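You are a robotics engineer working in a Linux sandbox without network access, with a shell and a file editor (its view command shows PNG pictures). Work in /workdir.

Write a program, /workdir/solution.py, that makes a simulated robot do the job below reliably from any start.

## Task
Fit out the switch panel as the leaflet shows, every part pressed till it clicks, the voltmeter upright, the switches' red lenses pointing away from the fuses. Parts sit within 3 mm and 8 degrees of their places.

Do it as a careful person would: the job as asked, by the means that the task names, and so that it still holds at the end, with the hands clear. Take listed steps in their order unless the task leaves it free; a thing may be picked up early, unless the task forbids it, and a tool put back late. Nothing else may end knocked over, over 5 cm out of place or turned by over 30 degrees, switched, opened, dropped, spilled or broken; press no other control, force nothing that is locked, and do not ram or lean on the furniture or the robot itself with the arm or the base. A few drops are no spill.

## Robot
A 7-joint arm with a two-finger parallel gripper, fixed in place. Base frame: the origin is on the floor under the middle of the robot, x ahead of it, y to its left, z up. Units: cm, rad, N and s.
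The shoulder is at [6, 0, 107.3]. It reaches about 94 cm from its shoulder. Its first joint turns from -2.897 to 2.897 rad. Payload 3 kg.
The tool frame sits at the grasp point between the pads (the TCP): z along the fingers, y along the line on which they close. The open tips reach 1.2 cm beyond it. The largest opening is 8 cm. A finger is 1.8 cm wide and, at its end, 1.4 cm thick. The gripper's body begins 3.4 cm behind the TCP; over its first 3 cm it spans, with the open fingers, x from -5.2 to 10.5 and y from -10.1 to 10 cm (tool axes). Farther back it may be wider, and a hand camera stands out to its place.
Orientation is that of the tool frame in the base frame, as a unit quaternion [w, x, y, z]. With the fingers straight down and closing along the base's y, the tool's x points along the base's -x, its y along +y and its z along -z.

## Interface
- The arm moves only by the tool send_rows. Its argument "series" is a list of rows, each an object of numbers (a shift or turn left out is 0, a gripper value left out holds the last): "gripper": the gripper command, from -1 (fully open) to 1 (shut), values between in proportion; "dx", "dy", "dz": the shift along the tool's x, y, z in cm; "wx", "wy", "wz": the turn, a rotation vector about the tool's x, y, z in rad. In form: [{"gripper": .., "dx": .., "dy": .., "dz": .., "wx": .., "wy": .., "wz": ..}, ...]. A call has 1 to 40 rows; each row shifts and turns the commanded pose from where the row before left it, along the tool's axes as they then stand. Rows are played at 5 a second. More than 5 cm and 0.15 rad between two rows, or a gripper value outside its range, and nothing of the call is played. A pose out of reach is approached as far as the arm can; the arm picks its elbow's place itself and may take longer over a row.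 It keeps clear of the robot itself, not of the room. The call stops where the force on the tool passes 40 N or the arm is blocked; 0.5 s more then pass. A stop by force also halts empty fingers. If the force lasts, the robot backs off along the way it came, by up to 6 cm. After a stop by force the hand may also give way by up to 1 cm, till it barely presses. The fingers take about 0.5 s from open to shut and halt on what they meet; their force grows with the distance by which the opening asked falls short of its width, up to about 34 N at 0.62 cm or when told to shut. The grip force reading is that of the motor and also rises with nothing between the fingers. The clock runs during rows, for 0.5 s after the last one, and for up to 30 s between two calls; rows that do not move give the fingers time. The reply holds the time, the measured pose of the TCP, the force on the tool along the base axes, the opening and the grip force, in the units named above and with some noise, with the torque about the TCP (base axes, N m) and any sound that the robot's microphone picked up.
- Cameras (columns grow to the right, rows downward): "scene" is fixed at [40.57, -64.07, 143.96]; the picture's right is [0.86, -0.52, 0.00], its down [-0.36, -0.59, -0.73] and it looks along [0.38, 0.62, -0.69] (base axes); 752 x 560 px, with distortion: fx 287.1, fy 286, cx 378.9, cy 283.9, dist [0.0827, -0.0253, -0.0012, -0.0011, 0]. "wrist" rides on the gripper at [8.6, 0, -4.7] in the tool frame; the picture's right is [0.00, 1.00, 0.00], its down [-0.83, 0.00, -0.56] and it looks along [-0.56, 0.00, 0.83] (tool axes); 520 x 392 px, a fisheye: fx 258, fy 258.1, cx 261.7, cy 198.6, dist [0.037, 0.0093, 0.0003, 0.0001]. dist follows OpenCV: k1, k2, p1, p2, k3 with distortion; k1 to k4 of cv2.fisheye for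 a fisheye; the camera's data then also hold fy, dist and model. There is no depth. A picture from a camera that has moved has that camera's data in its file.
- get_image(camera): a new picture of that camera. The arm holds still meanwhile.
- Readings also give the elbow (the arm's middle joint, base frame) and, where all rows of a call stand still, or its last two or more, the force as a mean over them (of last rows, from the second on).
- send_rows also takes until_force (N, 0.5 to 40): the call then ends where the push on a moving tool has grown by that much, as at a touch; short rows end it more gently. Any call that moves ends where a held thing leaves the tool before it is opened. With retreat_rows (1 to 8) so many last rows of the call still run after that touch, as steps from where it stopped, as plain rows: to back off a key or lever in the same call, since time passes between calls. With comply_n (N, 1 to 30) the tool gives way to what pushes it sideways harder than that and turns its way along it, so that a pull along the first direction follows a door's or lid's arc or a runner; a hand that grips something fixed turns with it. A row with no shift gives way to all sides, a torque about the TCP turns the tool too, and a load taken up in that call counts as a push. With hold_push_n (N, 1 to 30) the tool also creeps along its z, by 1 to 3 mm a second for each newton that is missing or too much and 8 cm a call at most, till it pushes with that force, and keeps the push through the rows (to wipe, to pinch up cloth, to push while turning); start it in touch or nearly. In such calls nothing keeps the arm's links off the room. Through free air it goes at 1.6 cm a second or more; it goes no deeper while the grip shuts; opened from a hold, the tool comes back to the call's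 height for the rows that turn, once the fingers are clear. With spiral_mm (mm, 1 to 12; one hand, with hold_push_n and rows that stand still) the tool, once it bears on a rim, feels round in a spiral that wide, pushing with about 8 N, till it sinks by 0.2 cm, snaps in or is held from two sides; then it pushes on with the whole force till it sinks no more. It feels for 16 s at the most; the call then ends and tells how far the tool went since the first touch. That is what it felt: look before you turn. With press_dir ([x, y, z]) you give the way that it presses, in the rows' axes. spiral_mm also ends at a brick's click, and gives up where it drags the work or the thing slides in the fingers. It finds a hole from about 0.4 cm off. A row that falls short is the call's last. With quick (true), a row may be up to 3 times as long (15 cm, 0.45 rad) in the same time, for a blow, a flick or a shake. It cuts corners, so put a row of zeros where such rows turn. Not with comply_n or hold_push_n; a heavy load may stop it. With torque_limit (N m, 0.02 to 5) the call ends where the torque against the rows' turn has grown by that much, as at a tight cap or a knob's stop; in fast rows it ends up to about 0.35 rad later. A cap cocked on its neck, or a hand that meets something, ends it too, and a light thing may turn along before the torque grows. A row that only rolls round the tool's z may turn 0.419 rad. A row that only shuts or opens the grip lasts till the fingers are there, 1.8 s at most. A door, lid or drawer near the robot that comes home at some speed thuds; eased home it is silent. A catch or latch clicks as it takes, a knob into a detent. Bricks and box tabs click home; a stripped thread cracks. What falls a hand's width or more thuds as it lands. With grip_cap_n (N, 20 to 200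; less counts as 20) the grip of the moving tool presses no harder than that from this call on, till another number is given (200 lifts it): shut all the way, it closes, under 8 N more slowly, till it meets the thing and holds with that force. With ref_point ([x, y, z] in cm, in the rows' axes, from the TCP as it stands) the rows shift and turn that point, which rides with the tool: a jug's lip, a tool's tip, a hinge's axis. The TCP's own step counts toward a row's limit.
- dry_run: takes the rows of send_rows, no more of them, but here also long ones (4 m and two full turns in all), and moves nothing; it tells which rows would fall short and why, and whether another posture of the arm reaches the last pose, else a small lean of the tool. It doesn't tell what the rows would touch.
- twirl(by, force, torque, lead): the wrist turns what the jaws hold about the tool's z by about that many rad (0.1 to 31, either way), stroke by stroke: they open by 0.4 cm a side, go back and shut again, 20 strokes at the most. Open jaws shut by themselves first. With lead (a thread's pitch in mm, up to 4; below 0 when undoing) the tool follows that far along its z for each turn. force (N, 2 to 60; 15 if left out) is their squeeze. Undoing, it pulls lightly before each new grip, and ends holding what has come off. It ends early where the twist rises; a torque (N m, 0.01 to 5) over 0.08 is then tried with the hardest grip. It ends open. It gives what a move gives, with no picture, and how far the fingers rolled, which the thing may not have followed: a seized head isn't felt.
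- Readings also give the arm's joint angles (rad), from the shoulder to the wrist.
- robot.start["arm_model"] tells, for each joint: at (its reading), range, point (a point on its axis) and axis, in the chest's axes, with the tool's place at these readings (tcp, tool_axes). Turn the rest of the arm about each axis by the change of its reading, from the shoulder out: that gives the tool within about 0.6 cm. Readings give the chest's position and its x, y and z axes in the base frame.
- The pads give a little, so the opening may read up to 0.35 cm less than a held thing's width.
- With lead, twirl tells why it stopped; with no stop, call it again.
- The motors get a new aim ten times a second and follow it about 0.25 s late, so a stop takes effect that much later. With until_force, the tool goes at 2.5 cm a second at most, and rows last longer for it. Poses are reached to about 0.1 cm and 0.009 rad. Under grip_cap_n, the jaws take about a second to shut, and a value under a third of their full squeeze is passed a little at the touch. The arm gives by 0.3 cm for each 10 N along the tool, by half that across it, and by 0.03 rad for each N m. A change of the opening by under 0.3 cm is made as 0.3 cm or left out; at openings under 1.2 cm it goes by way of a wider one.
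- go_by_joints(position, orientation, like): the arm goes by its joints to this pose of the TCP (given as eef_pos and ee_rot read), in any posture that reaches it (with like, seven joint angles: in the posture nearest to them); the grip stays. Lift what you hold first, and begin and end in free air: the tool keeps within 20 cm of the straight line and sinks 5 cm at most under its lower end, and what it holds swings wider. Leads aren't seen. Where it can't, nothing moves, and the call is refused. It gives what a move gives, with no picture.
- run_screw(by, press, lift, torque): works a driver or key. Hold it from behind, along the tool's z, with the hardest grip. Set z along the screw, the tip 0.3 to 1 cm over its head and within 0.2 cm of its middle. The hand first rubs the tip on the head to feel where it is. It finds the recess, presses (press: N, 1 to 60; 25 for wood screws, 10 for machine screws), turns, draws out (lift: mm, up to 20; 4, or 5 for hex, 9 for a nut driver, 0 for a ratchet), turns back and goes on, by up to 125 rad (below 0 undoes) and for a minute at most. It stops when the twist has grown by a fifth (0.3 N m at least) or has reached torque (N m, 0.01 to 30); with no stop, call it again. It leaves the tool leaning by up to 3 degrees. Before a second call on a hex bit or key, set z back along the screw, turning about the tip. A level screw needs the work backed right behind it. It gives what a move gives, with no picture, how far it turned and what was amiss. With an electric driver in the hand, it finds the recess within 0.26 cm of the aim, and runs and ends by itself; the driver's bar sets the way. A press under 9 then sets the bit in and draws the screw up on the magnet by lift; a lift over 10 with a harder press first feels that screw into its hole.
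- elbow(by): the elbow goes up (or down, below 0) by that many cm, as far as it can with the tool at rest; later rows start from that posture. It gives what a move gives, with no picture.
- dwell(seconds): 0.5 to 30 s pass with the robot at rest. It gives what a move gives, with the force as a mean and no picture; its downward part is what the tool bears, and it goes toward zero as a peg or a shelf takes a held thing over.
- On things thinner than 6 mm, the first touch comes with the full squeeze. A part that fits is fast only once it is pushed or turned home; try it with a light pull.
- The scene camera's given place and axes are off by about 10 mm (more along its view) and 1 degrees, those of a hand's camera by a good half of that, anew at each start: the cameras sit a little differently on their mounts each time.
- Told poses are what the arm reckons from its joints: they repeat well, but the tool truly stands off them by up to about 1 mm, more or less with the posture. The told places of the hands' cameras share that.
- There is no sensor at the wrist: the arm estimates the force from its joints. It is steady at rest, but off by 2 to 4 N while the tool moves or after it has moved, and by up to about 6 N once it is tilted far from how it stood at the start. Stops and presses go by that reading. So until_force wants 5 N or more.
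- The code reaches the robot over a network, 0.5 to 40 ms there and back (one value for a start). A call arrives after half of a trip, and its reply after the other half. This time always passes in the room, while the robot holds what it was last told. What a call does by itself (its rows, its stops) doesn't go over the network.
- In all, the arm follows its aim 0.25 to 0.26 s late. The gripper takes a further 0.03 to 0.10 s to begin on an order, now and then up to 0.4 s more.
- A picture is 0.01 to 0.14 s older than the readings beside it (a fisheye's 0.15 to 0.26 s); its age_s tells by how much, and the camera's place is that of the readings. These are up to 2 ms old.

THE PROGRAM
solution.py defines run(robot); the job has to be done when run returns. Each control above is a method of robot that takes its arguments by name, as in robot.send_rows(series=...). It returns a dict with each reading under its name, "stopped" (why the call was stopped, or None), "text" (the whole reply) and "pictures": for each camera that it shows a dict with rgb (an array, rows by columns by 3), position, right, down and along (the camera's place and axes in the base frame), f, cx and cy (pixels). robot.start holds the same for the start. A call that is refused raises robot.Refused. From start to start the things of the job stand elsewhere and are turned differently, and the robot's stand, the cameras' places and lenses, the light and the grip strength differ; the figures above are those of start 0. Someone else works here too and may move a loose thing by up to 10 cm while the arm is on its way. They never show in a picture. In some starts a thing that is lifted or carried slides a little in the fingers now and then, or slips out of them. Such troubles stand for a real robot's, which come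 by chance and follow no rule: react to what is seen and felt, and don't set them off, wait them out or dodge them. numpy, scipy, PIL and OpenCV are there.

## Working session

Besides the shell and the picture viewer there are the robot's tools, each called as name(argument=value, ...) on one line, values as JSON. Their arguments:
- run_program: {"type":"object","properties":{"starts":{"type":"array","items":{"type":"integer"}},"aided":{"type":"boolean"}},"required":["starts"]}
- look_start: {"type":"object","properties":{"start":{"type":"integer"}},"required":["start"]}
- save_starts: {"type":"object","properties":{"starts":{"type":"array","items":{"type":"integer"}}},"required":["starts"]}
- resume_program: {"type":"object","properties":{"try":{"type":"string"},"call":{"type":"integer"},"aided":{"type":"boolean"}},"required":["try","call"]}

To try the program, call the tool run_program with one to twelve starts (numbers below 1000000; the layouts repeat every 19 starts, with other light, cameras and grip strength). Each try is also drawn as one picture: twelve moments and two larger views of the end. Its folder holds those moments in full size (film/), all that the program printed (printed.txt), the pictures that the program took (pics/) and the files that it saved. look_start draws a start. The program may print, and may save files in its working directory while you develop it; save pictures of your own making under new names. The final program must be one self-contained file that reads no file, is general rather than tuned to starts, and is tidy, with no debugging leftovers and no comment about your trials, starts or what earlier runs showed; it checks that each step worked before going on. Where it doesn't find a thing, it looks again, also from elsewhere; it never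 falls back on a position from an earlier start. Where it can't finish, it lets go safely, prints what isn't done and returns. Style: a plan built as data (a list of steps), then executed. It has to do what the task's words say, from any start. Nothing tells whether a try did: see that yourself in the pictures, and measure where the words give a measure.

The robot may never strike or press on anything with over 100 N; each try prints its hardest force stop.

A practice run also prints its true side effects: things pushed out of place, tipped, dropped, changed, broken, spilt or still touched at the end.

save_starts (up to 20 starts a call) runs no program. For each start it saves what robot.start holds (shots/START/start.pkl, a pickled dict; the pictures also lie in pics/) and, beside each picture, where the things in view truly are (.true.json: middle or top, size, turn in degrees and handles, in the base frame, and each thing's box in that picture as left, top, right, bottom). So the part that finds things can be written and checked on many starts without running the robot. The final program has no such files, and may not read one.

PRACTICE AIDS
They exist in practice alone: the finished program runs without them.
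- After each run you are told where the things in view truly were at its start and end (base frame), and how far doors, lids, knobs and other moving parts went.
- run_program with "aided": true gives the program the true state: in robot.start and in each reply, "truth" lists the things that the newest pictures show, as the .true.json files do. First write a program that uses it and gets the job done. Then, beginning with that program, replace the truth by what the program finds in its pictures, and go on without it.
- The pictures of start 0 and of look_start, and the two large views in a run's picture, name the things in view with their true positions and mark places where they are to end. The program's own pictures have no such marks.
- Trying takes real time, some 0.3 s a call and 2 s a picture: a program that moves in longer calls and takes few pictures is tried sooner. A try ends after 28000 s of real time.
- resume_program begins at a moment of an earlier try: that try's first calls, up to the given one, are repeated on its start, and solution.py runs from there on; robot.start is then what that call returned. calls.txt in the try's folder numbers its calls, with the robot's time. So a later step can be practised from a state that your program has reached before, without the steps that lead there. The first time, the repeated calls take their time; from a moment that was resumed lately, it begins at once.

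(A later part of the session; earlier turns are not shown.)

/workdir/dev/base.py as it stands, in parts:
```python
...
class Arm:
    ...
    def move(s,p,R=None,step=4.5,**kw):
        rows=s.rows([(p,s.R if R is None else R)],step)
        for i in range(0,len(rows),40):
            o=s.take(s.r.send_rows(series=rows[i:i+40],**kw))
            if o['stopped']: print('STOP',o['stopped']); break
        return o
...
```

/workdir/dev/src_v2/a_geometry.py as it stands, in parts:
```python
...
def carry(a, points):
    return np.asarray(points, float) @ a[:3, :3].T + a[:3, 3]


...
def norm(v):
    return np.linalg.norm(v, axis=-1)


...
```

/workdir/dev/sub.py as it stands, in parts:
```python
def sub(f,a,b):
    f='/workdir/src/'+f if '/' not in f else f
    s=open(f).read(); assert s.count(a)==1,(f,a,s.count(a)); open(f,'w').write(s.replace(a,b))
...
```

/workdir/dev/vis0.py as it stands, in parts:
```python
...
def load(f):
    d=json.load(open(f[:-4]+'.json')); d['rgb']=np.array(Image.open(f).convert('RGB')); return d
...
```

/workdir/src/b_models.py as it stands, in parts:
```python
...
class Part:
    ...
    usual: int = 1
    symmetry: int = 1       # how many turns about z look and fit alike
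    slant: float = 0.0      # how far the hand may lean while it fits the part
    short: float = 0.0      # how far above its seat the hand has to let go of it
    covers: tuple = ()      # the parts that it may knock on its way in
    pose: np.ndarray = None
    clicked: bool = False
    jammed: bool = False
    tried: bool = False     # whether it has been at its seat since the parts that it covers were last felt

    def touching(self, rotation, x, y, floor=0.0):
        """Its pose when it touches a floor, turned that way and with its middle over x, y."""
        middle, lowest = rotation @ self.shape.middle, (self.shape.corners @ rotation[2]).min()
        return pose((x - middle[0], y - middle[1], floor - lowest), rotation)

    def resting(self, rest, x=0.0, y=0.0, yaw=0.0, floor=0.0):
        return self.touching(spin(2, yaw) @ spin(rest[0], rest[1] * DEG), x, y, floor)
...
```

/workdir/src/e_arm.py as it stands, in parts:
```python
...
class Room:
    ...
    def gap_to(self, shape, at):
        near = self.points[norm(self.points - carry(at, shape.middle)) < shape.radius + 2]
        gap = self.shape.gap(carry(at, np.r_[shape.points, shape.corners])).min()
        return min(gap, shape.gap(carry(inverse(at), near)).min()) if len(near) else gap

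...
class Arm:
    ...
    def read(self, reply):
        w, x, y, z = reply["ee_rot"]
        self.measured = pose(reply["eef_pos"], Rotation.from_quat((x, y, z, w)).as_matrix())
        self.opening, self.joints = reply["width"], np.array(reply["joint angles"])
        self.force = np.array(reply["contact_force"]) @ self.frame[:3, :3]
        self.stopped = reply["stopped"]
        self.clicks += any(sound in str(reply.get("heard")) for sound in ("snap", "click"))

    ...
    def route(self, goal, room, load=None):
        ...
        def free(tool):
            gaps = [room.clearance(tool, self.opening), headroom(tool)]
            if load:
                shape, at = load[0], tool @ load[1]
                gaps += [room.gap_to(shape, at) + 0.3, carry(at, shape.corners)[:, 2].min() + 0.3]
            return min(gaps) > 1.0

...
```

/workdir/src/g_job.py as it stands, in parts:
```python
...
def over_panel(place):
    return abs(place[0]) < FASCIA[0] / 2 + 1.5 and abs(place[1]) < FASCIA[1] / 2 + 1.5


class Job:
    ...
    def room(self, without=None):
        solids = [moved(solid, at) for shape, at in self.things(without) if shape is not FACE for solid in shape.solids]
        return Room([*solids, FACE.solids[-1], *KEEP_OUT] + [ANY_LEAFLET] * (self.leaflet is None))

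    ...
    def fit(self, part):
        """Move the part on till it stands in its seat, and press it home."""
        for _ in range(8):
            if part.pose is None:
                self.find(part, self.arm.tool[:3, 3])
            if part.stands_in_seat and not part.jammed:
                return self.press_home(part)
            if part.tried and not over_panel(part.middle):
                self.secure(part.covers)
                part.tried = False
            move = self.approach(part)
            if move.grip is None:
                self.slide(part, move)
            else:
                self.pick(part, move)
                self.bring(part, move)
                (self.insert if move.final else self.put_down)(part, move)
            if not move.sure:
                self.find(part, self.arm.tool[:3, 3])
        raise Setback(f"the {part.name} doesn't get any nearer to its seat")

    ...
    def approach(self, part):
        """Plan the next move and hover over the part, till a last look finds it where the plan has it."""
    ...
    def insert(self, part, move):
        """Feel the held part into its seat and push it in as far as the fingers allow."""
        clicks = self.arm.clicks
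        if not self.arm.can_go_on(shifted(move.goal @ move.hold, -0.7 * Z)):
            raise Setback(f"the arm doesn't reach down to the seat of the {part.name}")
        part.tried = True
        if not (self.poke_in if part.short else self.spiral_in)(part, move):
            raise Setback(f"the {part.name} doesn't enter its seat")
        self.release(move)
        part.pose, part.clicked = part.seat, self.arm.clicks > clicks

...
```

View /tmp/m.png

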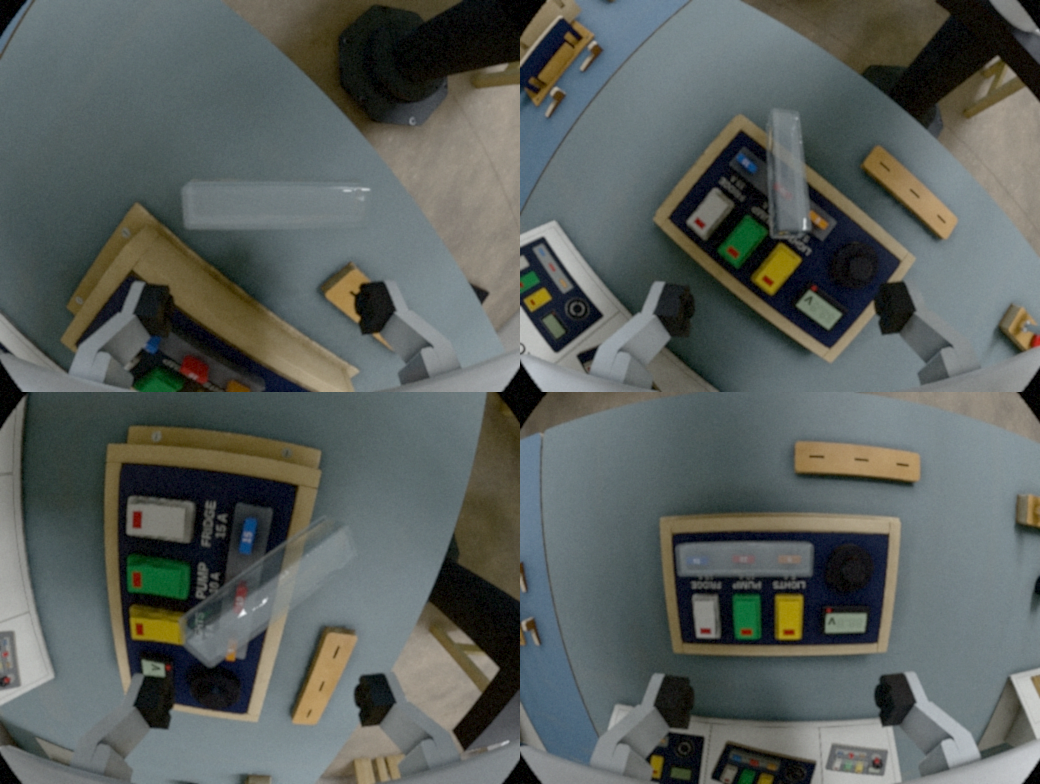

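```bash
cd /workdir; python - <<'E'
exec(open('dev/sub.py').read())
sub('src/e_arm.py','''                shape, at = load[0], tool @ load[1]
                gaps += [room.gap_to(shape, at) + 0.3, carry(at, shape.corners)[:, 2].min() + 0.3]
''','''                # A long load may swing between the pads.
                shape, at = load[0], tool @ load[1]
                gap = min(room.gap_to(shape, at), carry(at, shape.corners)[:, 2].min())
                gaps += [gap / max(0.7, 0.5 * shape.radius)]
''')
sub('src/e_arm.py','''        near = self.points[norm(self.points - carry(at, shape.middle)) < shape.radius + 2]
''','''        near = self.points[norm(self.points - carry(at, shape.middle)) < shape.radius + 3]
''')
f='src/g_job.py'
sub(f,'''        part.tried = True
''','')
sub(f,'''            move = self.approach(part)
            if move.grip is None:
''','''            move = self.approach(part)
            part.tried |= move.final or over_panel(part.middle)
            if move.grip is None:
''')
sub('src/b_models.py','whether it has been at its seat since','whether it has been over the panel since')
E
sed -n '/def fit(self/,/def inspect/p' src/g_job.py; sed -n 30,198p src/f_plan.py
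```

```text
    def fit(self, part):
        """Move the part on till it stands in its seat, and press it home."""
        for _ in range(8):
            if part.pose is None:
                self.find(part, self.arm.tool[:3, 3])
            if part.stands_in_seat and not part.jammed:
                return self.press_home(part)
            if part.tried and not over_panel(part.middle):
                self.secure(part.covers)
                part.tried = False
            move = self.approach(part)
            part.tried |= move.final or over_panel(part.middle)
            if move.grip is None:
                self.slide(part, move)
            else:
                self.pick(part, move)
                self.bring(part, move)
                (self.insert if move.final else self.put_down)(part, move)
            if not move.sure:
                self.find(part, self.arm.tool[:3, 3])
        raise Setback(f"the {part.name} doesn't get any nearer to its seat")

    def secure(self, parts):
        """Feel that parts which may have been knocked still stand in their seats; press them, or else fit them anew."""
        for part in parts:
            if part.clicked and not self.press(part):
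                part.pose, part.clicked = None, False
        for part in parts:
            self.fit(part)

    def inspect(self):
    def ease(self, tool, opening):
        """How much room and reach the hand has at a pose, from 0 to 2; far below where it has too little."""
        key = tool.round(2).tobytes(), opening
        if key not in self.eases:
            gap = self.room.clearance(tool, opening)
            spare = self.arm.spare(tool, self.room) if gap > 0.12 else -1
            self.eases[key] = min(gap, 1) + 2.5 * min(spare, 0.4) if spare > 0.1 else -math.inf
        return self.eases[key]

    def hover(self, tool, source):
        """A pose over this one from which the camera sees the part between the open fingers, or None."""
        key, top = tool.round(2).tobytes(), self.part.highest(source)
        if key not in self.hovers:
            tools = (shifted(tool, rise * Z) for rise in (4.5, 6, 8, 10))
            high = (above for above in tools if headroom(above) > 4.4 and headroom(above, top) > 0.5)
            self.hovers[key] = next((above for above in high if self.arm.spare(above, self.room) > 0.05
                                     and self.room.clearance(above, WIDE_OPEN) > 1.1), None)
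        return self.hovers[key]

    def holds(self, grip, source, goal, final):
        """The ways to hold the part that keep the hand off the floor at both poses, with their merits."""
        key = grip, final, *np.round([*source[2, :3], *goal[2, :3]], 3)
        if key not in self.known_holds:
            self.known_holds[key] = list(self.work_out_holds(grip, source, goal, final))
        return self.known_holds[key]

    def work_out_holds(self, grip, source, goal, final):
        part, across = self.part, source[:3, :3] @ grip.across
        if max(abs(across[2]), abs(goal[2, :3] @ grip.across)) > 0.2 or final and norm(grip.centre[:2]) > 1:
            return
        floors = part.lowest(source), FASCIA_TOP + 0.1 if final else part.lowest(goal)
        faces = np.array([1, -1]) * (0 if grip.rough else grip.width / 2 - 0.15)
        for side, lean in itertools.product((-math.pi / 2, math.pi / 2), LEANS):
            hold = inverse(source) @ pose(carry(source, grip.centre), tool_axes(heading(across) + side, lean))
            last_lean = attitude(goal @ hold)[1]
            if not -58 * DEG < last_lean < 46 * DEG or final and abs(last_lean) > part.slant + DEG:
                continue
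            for at, floor in zip((source, goal), floors):
                hold = inverse(at) @ shifted(at @ hold, max(0.13 - headroom(at @ hold, floor), 0) * Z)
            for rise in (0, 0.5, 0.9):
                raised = shifted(hold, rise * source[2, :3])
                bite = min((part.shape.gap(carry(raised, PAD + face * Y)) < 0).sum() for face in faces) / 100
                if bite < (0.3 if rise else 0.08):
                    break
                if self.own.clearance(raised, grip.width + PLAY) > 0.03:
                    yield 2 * min(bite, 0.4) - grip.flaw - 1.5 * rise - lean ** 2 - last_lean ** 2, raised

    def transfer(self, source, goals, final=False, grips=None):
        """The best move from one pose to any of the goals, or None."""
        best = None
        options = [(*hold, grip, goal) for goal in goals for grip in grips or self.part.grips
                   for hold in self.holds(grip, source, goal, final)]
        for merit, hold, grip, goal in sorted(options, key=lambda option: -option[0]):
            if best and merit + 4 < best.merit + 0.1:
                break
            ease, opening = max((self.ease(source @ hold, grip.width + play) - flaw, grip.width + play)
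                                for play, flaw in ((1.4, 0), (PLAY, 0.3), (0.5, 1.0)))
            least = best.merit if best else -math.inf
            if merit + ease + 2 > least:
                merit += ease + self.ease(goal @ hold, grip.width + PLAY)
                if (merit > least and self.room.clearance(source @ hold, grip.width * 0.6) > 0.1
                        and self.hover(source @ hold, source) is not None):
                    best = Move(grip, hold, goal, final, opening, merit)
        return best

    def seating(self, source):
        part, key = self.part, source.tobytes()
        if key not in self.seatings:
            goals = part.alike(shifted(part.seat, part.short * Z))[::max(1, part.symmetry // 4)]
            self.seatings[key] = self.transfer(source, goals, True)
        return self.seatings[key]

    def free_places(self):
        """A few roomy places on the bench within easy reach, the best first."""
        grid = level_grid((-28, -16), (28, 16), 0.2, 1.0).reshape(-1, 3)
        free = self.room.shape.gap(grid) - self.part.shape.radius
        far = norm(grid - carry(inverse(self.arm.frame), SHOULDER))
        airy = np.minimum(self.room.shape.gap(grid + 12 * Z), self.room.shape.gap(grid + 25 * Z))
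        merit = (free.clip(None, 6) + 0.4 * airy.clip(None, 12)
                 - 0.08 * norm(grid - self.part.middle) - 0.2 * (abs(far - 64) - 6).clip(0))
        places = []
        for index in np.argsort(-merit):
            if len(places) < 6 and free[index] > 1 and all(norm(grid[index] - place) > 7 for place in places):
                places.append(grid[index])
        return places

    def staging(self, source, more):
        """The best move to a free place from which the part reaches its seat with so many more stops."""
        for place, rest in itertools.product(self.free_places[:2 if more else None], self.part.rests):
            moves = [self.transfer(source, [self.part.resting(rest, *place[:2], yaw)]) for yaw in np.arange(8) * math.pi / 4]
            moves = [move for move in moves if move and (more or self.seating(move.goal))]
            if moves and not more:
                return max(moves, key=lambda move: move.merit + self.seating(move.goal).merit)
            for move in sorted(moves, key=lambda move: -move.merit)[:3]:
                if self.staging(move.goal, more - 1):
                    return move
        return None

    def toppling(self, source):
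        """A move that lets go of the part while it is tilted, so that it falls toward the way that it usually lies."""
        part, options = self.part, []
        ups = np.array([at[2, :3] for rest in part.rests[:part.usual] for at in part.alike(part.resting(rest))])
        for grip, angle in itertools.product(part.grips, np.array([50, -50, 70, -70, 90, -90]) * DEG):
            tilted = source[:3, :3] @ Rotation.from_rotvec(angle * grip.across).as_matrix()
            nearness = (ups @ tilted[2]).max()
            if abs(source[2, :3] @ grip.across) < 0.2 and nearness > (ups @ source[2, :3]).max() + 0.4:
                options.append((min(nearness, 0.7) - 0.1 * abs(angle), grip, tilted))
        for (_, grip, tilted), place in itertools.product(sorted(options, key=lambda option: -option[0]), self.free_places[:3]):
            goals = [part.touching(spin(2, yaw) @ tilted, *place[:2]) for yaw in np.arange(4) * math.pi / 2]
            if move := self.transfer(source, goals, grips=[grip]):
                return replace(move, sure=False)
        return None

    def freeing(self, source):
        """A move out of a tight place, with the fingers at any angle to the part and off its middle."""
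        part, grips = self.part, []
        middle = carry(source, part.shape.middle)
        rise = 1.0 if part.clear else 0.0   # lower down, a pad could slip into the hollow cover
        for angle, offset in itertools.product(np.arange(12) * math.pi / 12, np.array([0, 0.35, -0.35]) * part.shape.radius):
            axes = spin(2, angle)
            x, y, _ = ((carry(source, part.shape.points) - middle) @ axes).T
            lane = x[abs(y - offset) < 1.0]
            if len(lane) and np.ptp(lane) < 6.5:
                centre = carry(inverse(source), middle + axes @ ((lane.min() + lane.max()) / 2, offset, rise))
                flaw = np.ptp(lane) / 2 + 3 * abs(offset) / part.shape.radius
                grips.append(Grip(axes[:, 0] @ source[:3, :3], np.ptp(lane), centre, flaw, rough=True))
        if not self.transfer(source, [source], grips=grips):
            return None
        for place in self.free_places:
            goals = [shifted(turned_about(source, middle, spin(2, turn)), (*(place - middle)[:2], -part.lowest(source)))
                     for turn in (0, math.pi / 2, -math.pi / 2)]
            if move := self.transfer(source, goals, grips=grips):
                return replace(move, sure=False)
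        return None

    def sliding(self, source):
        """A slide, with the shut fingertips on top of the part, to where there is room to take it."""
        part, middle = self.part, carry(source, self.part.shape.middle)
        touch, tools = np.r_[middle[:2], part.highest(source)], []
        sideways = unit(np.cross(middle - carry(inverse(self.arm.frame), SHOULDER), Z))
        tilts = np.array([(0, 0), (24, 0), (24, 12), (24, -12)]) * DEG
        for (tilt, roll), yaw in itertools.product(tilts, np.arange(24) * math.pi / 12):
            axes = Rotation.from_rotvec(tilt * sideways + roll * np.cross(Z, sideways)).as_matrix() @ tool_axes(yaw)
            tips = finger_shape(0).corners @ axes.T
            tip = np.r_[tips[tips[:, 2] < tips[:, 2].min() + 0.2, :2].mean(0), tips[:, 2].min()]
            for offset in (0 * X, 0.6 * X, -0.6 * X, 0.6 * Y, -0.6 * Y):
                tool = pose(touch + offset - tip, axes)
                if headroom(tool) > min(touch[2], 1) - 0.01:
                    tools.append((self.ease(tool, 0) - 0.5 * norm(offset) - tilt, tool))
        tools = [tool for merit, tool in sorted(tools, key=lambda option: -option[0]) if merit > -math.inf]
        tools = list(itertools.islice((tool for tool in tools if self.hover(tool, source) is not None), 8))
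        tight = min(self.room.gap_to(part.shape, shifted(source, 0.35 * Z)), 0.2) - 0.1
        ways = [distance * spin(2, angle) @ X for distance in (4, 7, 10) for angle in np.arange(12) * math.pi / 6]
        for way in sorted(ways, key=lambda way: 0.2 * norm(way) - min(self.room.shape.gap((middle + 0.7 * way)[None])[0], 6)):
            steps, goal = np.linspace(0, way, round(norm(way)) + 1), shifted(source, way)
            if goal[1, 3] > -17 and all(self.room.gap_to(part.shape, shifted(source, step + 0.35 * Z)) > tight for step in steps):
                tool = next((tool for tool in tools if all(self.ease(shifted(tool, step), 0) > 0 for step in steps)), None)
                if tool is not None and self.transfer(goal, [goal]):
                    return Move(None, inverse(source) @ tool, goal, False, 0.0, 0.0, sure=False)
        return None

    def next_move(self):
        source = self.part.pose
        if move := self.seating(source):
            return move
        if self.transfer(source, [source]):
            move = self.staging(source, 0) or self.staging(source, 1) or self.toppling(source)
        return move or self.freeing(source) or self.sliding(source)
```

```bash
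cd /workdir; ls; ls src dev; wc -l src/*.py; cat dev/final.sh dev/build.sh
```

```text
dev
pics
runs
shots
solution.py
src
start0
dev:
P2.pkl
align.py
ba.py
base.py
build.sh
builddrop.sh
cal.pkl
collect.py
cols.pkl
coverdata.py
crop.py
dbgplan.py
drop.py
e1.py
e10.py
e2.py
e3.py
e4.py
e5.py
e6.py
e7.py
e8.py
e9.py
evalcal.py
evalcal2.py
evalcharger.py
evalclose.py
evalcover.py
evalodd.py
evalplan.py
evalsearch.py
evalsurvey.py
exp.sh
expc.py
fake.py
final.sh
final_v1.py
final_v2.py
found0.pkl
found1.pkl
found10.pkl
found11.pkl
found12.pkl
found13.pkl
found14.pkl
found15.pkl
found16.pkl
found17.pkl
found18.pkl
found2.pkl
found3.pkl
found4.pkl
found5.pkl
found6.pkl
found7.pkl
found8.pkl
found9.pkl
held.py
kin.py
lib.py
mont.py
ortho.py
poses.pkl
resume.py
src_v2
sub.py
t1.py
t2.py
t3.py
t4.py
t5.py
tr.sh
trace.py
vis0.py
x1.py
x2.py
x3.py

src:
a_geometry.py
b_models.py
c_view.py
d_find.py
e_arm.py
f_plan.py
g_job.py
  204 src/a_geometry.py
  172 src/b_models.py
  184 src/c_view.py
  277 src/d_find.py
  272 src/e_arm.py
  198 src/f_plan.py
  429 src/g_job.py
 1736 total
cd /workdir; cat src/[a-z]_*.py | grep -v '^ *trace(.*)$' > solution.py; python -c "import solution"; grep -c trace solution.py; wc -l solution.py; md5sum solution.py
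cd /workdir; cat src/[a-z]_*.py dev/trace.py > solution.py; python -c "import solution"
```

```bash
cd /workdir; cat src/g_job.py
```

```text
# ---------------------------------------------------------------- the job

CAMERA_TILT = 55.8 * DEG
CALIBRATION_VIEWS = ((90, 45, 19), (0, 62, 20), (90, 90, 19), (180, 62, 20))
SURVEY_PLACES = ((-21, 10), (-21, -11), (0, -11), (21, -11), (21, 10), (0, 11))
ANY_LEAFLET = prism([(8.5, 0), (23.5, 26.5), (40, 0)], -40, 32, "white", axis=0)
POKES = ((0, 0), (0.15, 0), (-0.15, 0), (0, 0.33), (0, -0.33), (0.3, 0), (-0.3, 0), (0.15, -0.33), (-0.15, -0.33),
         (0.15, 0.33), (-0.15, 0.33))
SPIRAL_STARTS = (0, 0.4, -0.4, 0.8, -0.8)
ATTEMPTS = 8


def over_panel(place):
    return abs(place[0]) < FASCIA[0] / 2 + 1.5 and abs(place[1]) < FASCIA[1] / 2 + 1.5


class Job:
    """What the robot knows of the bench, and the steps of the work."""

    def __init__(self, robot, parts):
        self.arm, self.parts = Arm(robot), parts
        self.mount = inverse(self.arm.measured) @ View(robot.start["pictures"]["wrist"]).told
        self.offset, self.leaflet = np.eye(4), None
        self.held = None

    # what is known

    def things(self, without=None):
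        known = [(part.shape, part.pose) for part in self.parts if part.pose is not None and part is not without]
        return PANEL + known + ([] if self.leaflet is None else [(LEAFLET, self.leaflet)])

    def room(self, without=None):
        solids = [moved(solid, at) for shape, at in self.things(without) if shape is not FACE for solid in shape.solids]
        return Room([*solids, FACE.solids[-1], *KEEP_OUT] + [ANY_LEAFLET] * (self.leaflet is None))

    # looking

    def picture(self):
        view = self.arm.picture("wrist")
        view.pose = inverse(self.arm.frame) @ view.told @ self.offset
        view.hand = [(finger_shape(round(self.arm.opening, 1)), self.arm.tool)]
        return view

    def look_at(self, target, distance, yaw, elevation, part=None):
        """A picture of a place from about this heading and elevation, with a free line of sight to the part."""
        room, others = self.room(), self.things(part)
        marks = carry(part.pose, part.shape.corners * 0.8 + part.shape.middle * 0.2) if part else np.array([target]) + 5 * Z
        options = []
        for turn, slope, back in itertools.product(np.arange(-180, 180, 20) * DEG, np.arange(45, 96, 10) * DEG, (0, 5, 10)):
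            axes = tool_axes(yaw + turn, CAMERA_TILT - slope)
            tool = pose(target - axes @ (self.mount[:3, 3] + (distance + back) * self.mount[:3, 2]), axes)
            eye = carry(tool, self.mount[:3, 3])
            hidden = (first_hit(others, eye, unit(marks - eye))[0] < norm(marks - eye) - 0.2).mean()
            options.append((abs(turn) + 1.5 * abs(slope - elevation) + back / 6 + 8 * hidden, tool))
        for _, tool in sorted(options, key=lambda option: option[0]):
            if (headroom(tool) > 4.5 and room.clearance(tool, WIDE_OPEN) > 1.2 and self.arm.spare(tool, room) > 0.15
                    and self.arm.travel(tool, room)):
                self.arm.set_fingers(WIDE_OPEN)
                return self.picture()
        raise Setback("there is no free place to look from")

    def look_over(self, x, y, yaw=90 * DEG):
        return self.look_at(np.array([x, y, 0.0]), 28, yaw, 75 * DEG)

    def search_in(self, views, part, rests, floors=(0.0,)):
        """Set the part's pose from the best sighting in these pictures; False where they don't show it."""
        known, foreign, found = self.room(part).shape, Shape(*KEEP_OUT), []

        def allowed(place):
            return abs(place[0]) < 44 and -22 < place[1] < 38 and known.gap(place[None]) > -0.1 and foreign.gap(place[None]) > 1

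        for floor in floors:
            found += search(views, part, self.things(part), lambda place: allowed(place) and (floor == 0 or over_panel(place)),
                            rests, floor)
        if found:
            part.pose = max(found, key=lambda seen: seen.merit).pose
        return bool(found)

    def spot(self, view, part):
        """The part as the picture shows it near its known place."""
        usual = part.rests[:part.usual]
        upward = [part.resting(rest)[2, :3] @ part.pose[2, :3] for rest in usual]
        return match(view, part, part.middle, 1.5, usual if max(upward) > 0.98 else part.rests, self.things(part),
                     max(part.lowest(part.pose), 0), [part.pose])

    def examine(self, part, view):
        """Update the part's pose from the picture, or from more of them where it is unclear; False where it is gone."""
        if part.clear and abs(part.pose[2, 0]) > 0.5:
            return True     # on its end it shows too little outline; the fingers will tell
        sightings, yaw = [self.spot(view, part)], attitude(self.arm.tool)[0]
        for turn in (0, 90 * DEG):
            last = sightings[-1]
            if part.clear or not last.sharp and (last.credible or last.exposed < 0.75 or not turn):
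                sightings.append(self.spot(self.look_at(part.middle, 16, yaw + turn, 75 * DEG, part), part))
        sightings = sorted((seen for seen in sightings if seen.credible), key=lambda seen: -seen.merit)
        if part.clear:
            # One picture may take the top of a clear end for its foot, so the sighting amid the others counts.
            middles = np.array([carry(seen.pose, part.shape.middle) for seen in sightings])
            sightings.sort(key=lambda seen: norm(middles - carry(seen.pose, part.shape.middle)).sum().round(3))
        if sightings:
            seen = sightings[0].pose
            nearest = min(part.alike(seen), key=lambda at: norm(turn_between(at, part.pose)))
            part.pose = nearest if norm(turn_between(nearest, part.pose)) < 0.5 else seen
        return bool(sightings)

    def find(self, part, near=None):
        """Look for a part that isn't where it was thought to be: first near a place, then all over the bench."""
        places = [] if near is None else [(*near[:2], yaw) for yaw in (90, 30)]
        places += [(x, y, yaw) for yaw in (90, 140, 40) for x, y in ((0, 0), *SURVEY_PLACES)]
        for x, y, yaw in places:
            part.pose = None
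            if self.search_in([self.look_over(x, y, yaw * DEG)], part, part.rests, (0.0, FASCIA_TOP)):
                views = [self.look_at(part.middle, 16, yaw * DEG, 65 * DEG, part)]
                views += [self.look_at(part.middle, 16, attitude(self.arm.tool)[0] + 100 * DEG, 65 * DEG, part)]
                seen = match_in_space(views, part, part.middle, self.things(part), max(part.lowest(part.pose), 0))
                trace("space", part, seen)
                if seen.credible and seen.edges > 0.45:
                    part.pose = seen.pose
                    return
        part.pose = None
        raise Setback(f"the {part.name} is nowhere to be seen")

    # the steps

    def locate_panel(self):
        arm = self.arm
        arm.frame = np.eye(4)
        for swing in (0, 0.4, -0.8):
            arm.follow([pose(rotation=spin(2, swing)) @ arm.tool])
            score, frame = find_panel(arm.picture("scene"), (-30, -95), (100, 95), BENCH_HEIGHT, 0.7, np.arange(0, 360, 6) * DEG)
            if score > 0.38:
                break
        else:
            raise Setback("the panel is nowhere to be seen")
        arm.frame = frame
        score, frame = find_panel(self.look_at(FASCIA_TOP * Z, 28, 90 * DEG, 75 * DEG), (-22, -20), (22, 20), 0, 0.25,
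                                  np.arange(-12, 13, 2) * DEG)
        if score < 0.45:
            raise Setback("the hand's camera doesn't show the panel")
        arm.frame = arm.frame @ frame

    def survey(self):
        views = [self.look_at(FASCIA_TOP * Z, distance, yaw * DEG, slope * DEG) for yaw, slope, distance in CALIBRATION_VIEWS]
        overviews = [self.look_over(x, y) for x, y in SURVEY_PLACES]
        frame, offset, share = calibrate(views, overviews, self.arm.frame)
        trace("frame", frame[:3, 3], share)
        if share < 0.45:
            raise Setback("the pictures of the panel don't agree")
        self.arm.frame, self.offset = frame, offset
        self.leaflet = find_leaflet(overviews)
        for part in sorted(self.parts, key=lambda part: part.clear):
            self.search_in(overviews, part, part.rests[:part.usual])
        for part in self.parts:
            if part.pose is None:
                self.find(part)

    def fit(self, part):
        """Move the part on till it stands in its seat, and press it home."""
        for _ in range(8):
            if part.pose is None:
                self.find(part, self.arm.tool[:3, 3])
            if part.stands_in_seat and not part.jammed:
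                return self.press_home(part)
            if part.tried and not over_panel(part.middle):
                self.secure(part.covers)
                part.tried = False
            move = self.approach(part)
            part.tried |= move.final or over_panel(part.middle)
            if move.grip is None:
                self.slide(part, move)
            else:
                self.pick(part, move)
                self.bring(part, move)
                (self.insert if move.final else self.put_down)(part, move)
            if not move.sure:
                self.find(part, self.arm.tool[:3, 3])
        raise Setback(f"the {part.name} doesn't get any nearer to its seat")

    def secure(self, parts):
        """Feel that parts which may have been knocked still stand in their seats; press them, or else fit them anew."""
        for part in parts:
            if part.clicked and not self.press(part):
                part.pose, part.clicked = None, False
        for part in parts:
            self.fit(part)

    def inspect(self):
        """Draw the hand back and see that the parts show in their seats, where others don't cover them."""
        doubtful = self.parts
        for yaw in (90, 40, 140):
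            view = self.look_at(FASCIA_TOP * Z, 24, yaw * DEG, 75 * DEG)
            sightings = {part: refine(view, part, part.seat, self.things(part)) for part in doubtful}
            trace("inspect", *(f"{part.name} c{seen.colour:.2f} e{seen.edges:.2f};" for part, seen in sightings.items() if seen.exposed > 0.5))
            doubtful = [part for part, seen in sightings.items() if seen.exposed > 0.5 and not seen.credible]
            if not doubtful:
                return
        raise Setback(f"the {doubtful[0].name} doesn't show in its seat")

    # moving a part

    def approach(self, part):
        """Plan the next move and hover over the part, till a last look finds it where the plan has it."""
        arm, stumped = self.arm, False
        for _ in range(10):
            planner = Planner(arm, self.room(part), part)
            move = planner.next_move()
            if move is None:
                if stumped:
                    break
                stumped, arm.out_of_reach = True, []
                self.find(part, part.middle)
                continue
            grasp = part.pose @ move.hold
            hover = planner.hover(grasp, part.pose)
            if not arm.travel(hover, self.room()):
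                arm.out_of_reach.append(grasp)
                continue
            arm.set_fingers(WIDE_OPEN)
            if not self.examine(part, self.picture()):
                self.find(part, part.middle)
                continue
            now = part.pose @ move.hold
            if (norm(turn_between(grasp, now)) < 0.2 and norm((now - grasp)[:3, 3]) < 1 and planner.ease(now, move.opening) > 0
                    and arm.travel(shifted(now, (hover - grasp)[:3, 3]), self.room(), within=1.0)):
                arm.set_fingers(move.opening)
                load = part.shape, inverse(move.hold)
                if arm.can_go_on(now) and (move.grip is None or arm.route(move.goal @ move.hold, planner.room, load)):
                    return move
        raise Setback(f"there is no way to take the {part.name}")

    def slide(self, part, move):
        arm, start = self.arm, part.pose @ move.hold
        if arm.descend(shifted(start, 1.5 * Z), 0.2) and arm.lower(start[2, 3] - 0.5) and arm.tool[2, 3] < start[2, 3] + 0.6:
            arm.push(6)
            arm.shift((move.goal - part.pose)[:3, 3], pace=0.5)
        arm.shift(4.5 * Z, pace=1.5)

    def pick(self, part, move):
        """Take the part; where the fingertips have to skim the floor, they first feel for its true height."""
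        arm, clicks, grasp, bias = self.arm, self.arm.clicks, part.pose @ move.hold, 0.0
        above = shifted(grasp, (part.highest(part.pose) + 0.4 - headroom(grasp)) * Z)
        skim = carry(grasp, finger_shape(0).corners)[:, 2].min() - part.lowest(part.pose)
        if not arm.descend(above, 0.12) or skim > 0.2 and not arm.descend(grasp, 0.12):
            part.pose = None
            raise Setback(f"the fingers met something over the {part.name}")
        if skim <= 0.2:
            if arm.lower(grasp[2, 3] - skim - 0.6, pace=0.12):
                bias = arm.tool[2, 3] - grasp[2, 3] + skim
            trace("skim", skim, bias)
            if bias > 0.38:
                part.pose = None
                raise Setback(f"the fingers met something beside the {part.name}")
            arm.settle(shifted(grasp, bias * Z), 0.08)
        arm.set_fingers(0)
        width = arm.opening
        if arm.clicks > clicks and norm((part.pose - part.seat)[:3, 3]) < 1.5:
            arm.set_fingers(move.opening)
            part.pose, part.jammed = part.seat, False
            raise Setback(f"the {part.name} clicked under the fingers; a pull would lift the fascia")
        if not max(0.25, move.grip.width - (2 if move.grip.rough else 0.35)) < width < move.grip.width + 0.35:
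            arm.set_fingers(move.opening)
            part.pose = None
            raise Setback(f"the fingers closed to {width:.1f} cm on the {part.name}")
        if part.clear and not move.grip.rough and abs(width + 0.05 - move.grip.width) > 0.12:
            arm.set_fingers(move.opening)
            part.pose = part.rolled(math.pi / 2 if abs(part.pose[2, 1]) < 0.5 else -math.asin(round(part.pose[2, 1])))
            raise Setback(f"the {part.name} lies on another side")
        move.hold = inverse(part.pose) @ shifted(arm.tool, -bias * Z)
        move.hold[:3, 3] -= move.grip.across * (move.grip.across @ (move.hold[:3, 3] - move.grip.centre))
        self.held, part.jammed = (part, move), False

    def bring(self, part, move):
        """Carry the part to over its goal."""
        hover = shifted(move.goal @ move.hold, (max(part.entry, 2.1) + 1.2 if move.final else 1.8) * Z)
        if self.arm.opening > 0.25 and not self.arm.travel(hover, self.room(part), (part.shape, inverse(move.hold))):
            raise Setback(f"there is no way to carry the {part.name}")
        if self.arm.opening < 0.25:
            raise Setback(f"the {part.name} slipped out")

    def check_hold(self, part, move):
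        """Correct the hold where a picture shows that the part sits otherwise between the pads."""
        view, tool = self.picture(), self.arm.tool
        hold, share = find_hold(view, part, tool, move.hold, self.things(part))
        trace("hold", part, tool @ inverse(move.hold), tool @ inverse(hold), share, np.r_[(hold - move.hold)[:3, 3], turn_between(move.hold, hold)[1] / DEG])
        slid = norm((hold - move.hold)[:3, 3]) > 0.25 or norm(turn_between(hold, move.hold)) > 5 * DEG
        if slid and share > 0.6 and not part.clear:
            move.hold = hold

    def put_down(self, part, move):
        if self.arm.lower(0 if move.goal is None else (move.goal @ move.hold)[2, 3] - 0.5):
            self.arm.shift(0.15 * Z)
        self.release(move)
        part.pose = move.goal

    def release(self, move):
        self.arm.ease_off()
        self.arm.set_fingers(max(self.arm.opening, move.grip.width) + PLAY)
        self.held = None
        self.arm.shift(4.5 * Z, pace=1.5)

    def insert(self, part, move):
        """Feel the held part into its seat and push it in as far as the fingers allow."""
        clicks = self.arm.clicks
        if not self.arm.can_go_on(shifted(move.goal @ move.hold, -0.7 * Z)):
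            raise Setback(f"the arm doesn't reach down to the seat of the {part.name}")
        if not (self.poke_in if part.short else self.spiral_in)(part, move):
            raise Setback(f"the {part.name} doesn't enter its seat")
        self.release(move)
        part.pose, part.clicked = part.seat, self.arm.clicks > clicks

    def spiral_in(self, part, move):
        """Find the opening with a spiral and push the part home; False where it stays on the rim."""
        arm, clicks = self.arm, self.arm.clicks
        came_near = False
        for ahead in SPIRAL_STARTS[:3 if part.covers else None]:
            self.check_hold(part, move)
            seated = move.goal @ move.hold
            if arm.descend(shifted(seated, ahead * np.cross(seated[:3, 1], Z) + (part.entry + 0.5) * Z), 0.12):
                came_near = True
                arm.feel_in(10)
                trace("felt", ahead, arm.tool[2, 3] - seated[2, 3], (arm.tool - seated)[:2, 3], arm.clicks - clicks)
                if arm.clicks == clicks and arm.tool[2, 3] < seated[2, 3] + max(0.6 * part.entry, 0.75):
                    arm.push(30)
                trace("pushed", arm.tool[2, 3] - seated[2, 3], arm.clicks - clicks)
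                if arm.clicks > clicks or arm.tool[2, 3] < seated[2, 3] + 0.2 * part.entry:
                    return True
            arm.rise(seated[2, 3] + max(part.entry, 2.1) + 1.2)
        if part.clear and not came_near:
            # Its closed side has met the fuses: it is upside down.
            grasp, part.pose = part.pose @ move.hold, part.rolled(math.pi)
            move.hold = inverse(part.pose) @ grasp
        return False

    def poke_in(self, part, move):
        """Find the slot with straight pushes, as rubbing would swing the part between the pads; False where none sinks in."""
        arm, clicks = self.arm, self.arm.clicks
        self.check_hold(part, move)
        on_rim = move.goal @ flat_pose(0, 0, part.entry - part.short) @ move.hold
        for aside, ahead in POKES:
            above = shifted(on_rim, aside * on_rim[:3, 1] + ahead * np.cross(on_rim[:3, 1], Z) + 0.6 * Z)
            if not arm.descend(above, 0.06) or not arm.lower(on_rim[2, 3] - 0.8, pace=0.12):
                break
            touch = arm.tool[:3, 3]
            arm.push(13)
            trace("poke", aside, ahead, touch - on_rim[:3, 3], arm.tool[:3, 3] - touch, arm.force)
            if norm((arm.tool[:3, 3] - touch)[:2]) > 0.25:
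                break
            if arm.clicks > clicks or arm.tool[2, 3] < touch[2] - 0.11:
                arm.push(17 * (arm.clicks == clicks))
                trace("poked", arm.tool[:3, 3] - touch, arm.force)
                return True
            arm.shift((above[2, 3] - arm.tool[2, 3] + 0.2) * Z, pace=0.3)
        arm.shift(1.5 * Z, pace=0.3)
        return False

    def press_home(self, part):
        """Press a part that stands in its seat till it clicks, or proves to be down at its full depth already."""
        if not part.clicked:
            clicks, down = self.arm.clicks, self.press(part)
            part.clicked = self.arm.clicks > clicks or down and not part.short
        part.pose, part.jammed = (part.seat, False) if part.clicked else (None, True)
        if not part.clicked:
            raise Setback(f"the {part.name} doesn't click")

    def press(self, part):
        """Press a part with the fingertips, or in the grip if it would topple; False where it is missing or stays high."""
        arm, room = self.arm, self.room(part)
        opening, yaw, height = part.press
        tools = [part.seat @ pose((height + FINGERTIP) * Z, tool_axes(yaw + turn)) for turn in (0, math.pi)]
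        tools.sort(key=lambda tool: 0.05 * norm(turn_between(arm.tool, tool)) - min(arm.spare(tool, room), 0.3))
        tool = next((tool for tool in tools if arm.travel(shifted(tool, (part.entry + 2) * Z), self.room(), within=0.12)), None)
        if tool is None:
            raise Setback(f"there is no way to press the {part.name}")
        arm.set_fingers(opening)
        standing = arm.lower(tool[2, 3] + (part.short or -0.5), pace=0.25)
        if part.short:
            arm.set_fingers(0)
            standing = not standing and 0.25 < arm.opening < 0.8
        trace("touch", standing, (arm.tool - tool)[:3, 3], arm.opening)
        if standing:
            arm.push(33)
        trace("pressed", (arm.tool - tool)[:3, 3], arm.clicks)
        down = standing and (part.short > 0 or abs(arm.tool[2, 3] - tool[2, 3]) < 0.25)
        arm.ease_off()
        arm.set_fingers(opening)
        arm.shift(4 * Z, pace=1.5)
        return down

    def recover(self):
        """After a setback: set down what the hand holds, where it came from if that can be, and lift the hand clear."""
        if self.held:
            part, move = self.held
            move.goal, move.final = part.pose, False
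            try:
                self.bring(part, move)
            except (Setback, self.arm.robot.Refused):
                move.goal = None
            if self.arm.opening > 0.25:
                self.put_down(part, move)
            self.held, part.pose = None, move.goal
        self.arm.shift(3 * Z)


def attempt(job, step, arguments):
    """Try a step till it works; False where it never does."""
    for _ in range(ATTEMPTS):
        try:
            step(job, *arguments)
            return True
        except (Setback, job.arm.robot.Refused) as setback:
            print(f"Setback: {setback}.")
            job.recover()
    return False


def run(robot):
    switches = [rocker("white", 2), rocker("green", 1), rocker("yellow", 0)]
    fuses = [fuse("blue", 2), fuse("red", 1), fuse("orange", 0)]
    parts = [charger(), voltmeter(), *switches, *fuses, dust_cap(), cover(fuses)]
    plan = [("find the panel", Job.locate_panel), ("find the parts", Job.survey),
            *((f"fit the {part.name}", Job.fit, part) for part in parts), ("inspect the panel", Job.inspect)]
    job = Job(robot, parts)
    for number, (_, step, *arguments) in enumerate(plan):
        if not attempt(job, step, arguments):
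            print("Not done:", ", ".join(name for name, *_ in plan[number:]))
            return
    print("The panel is fitted out.")
```

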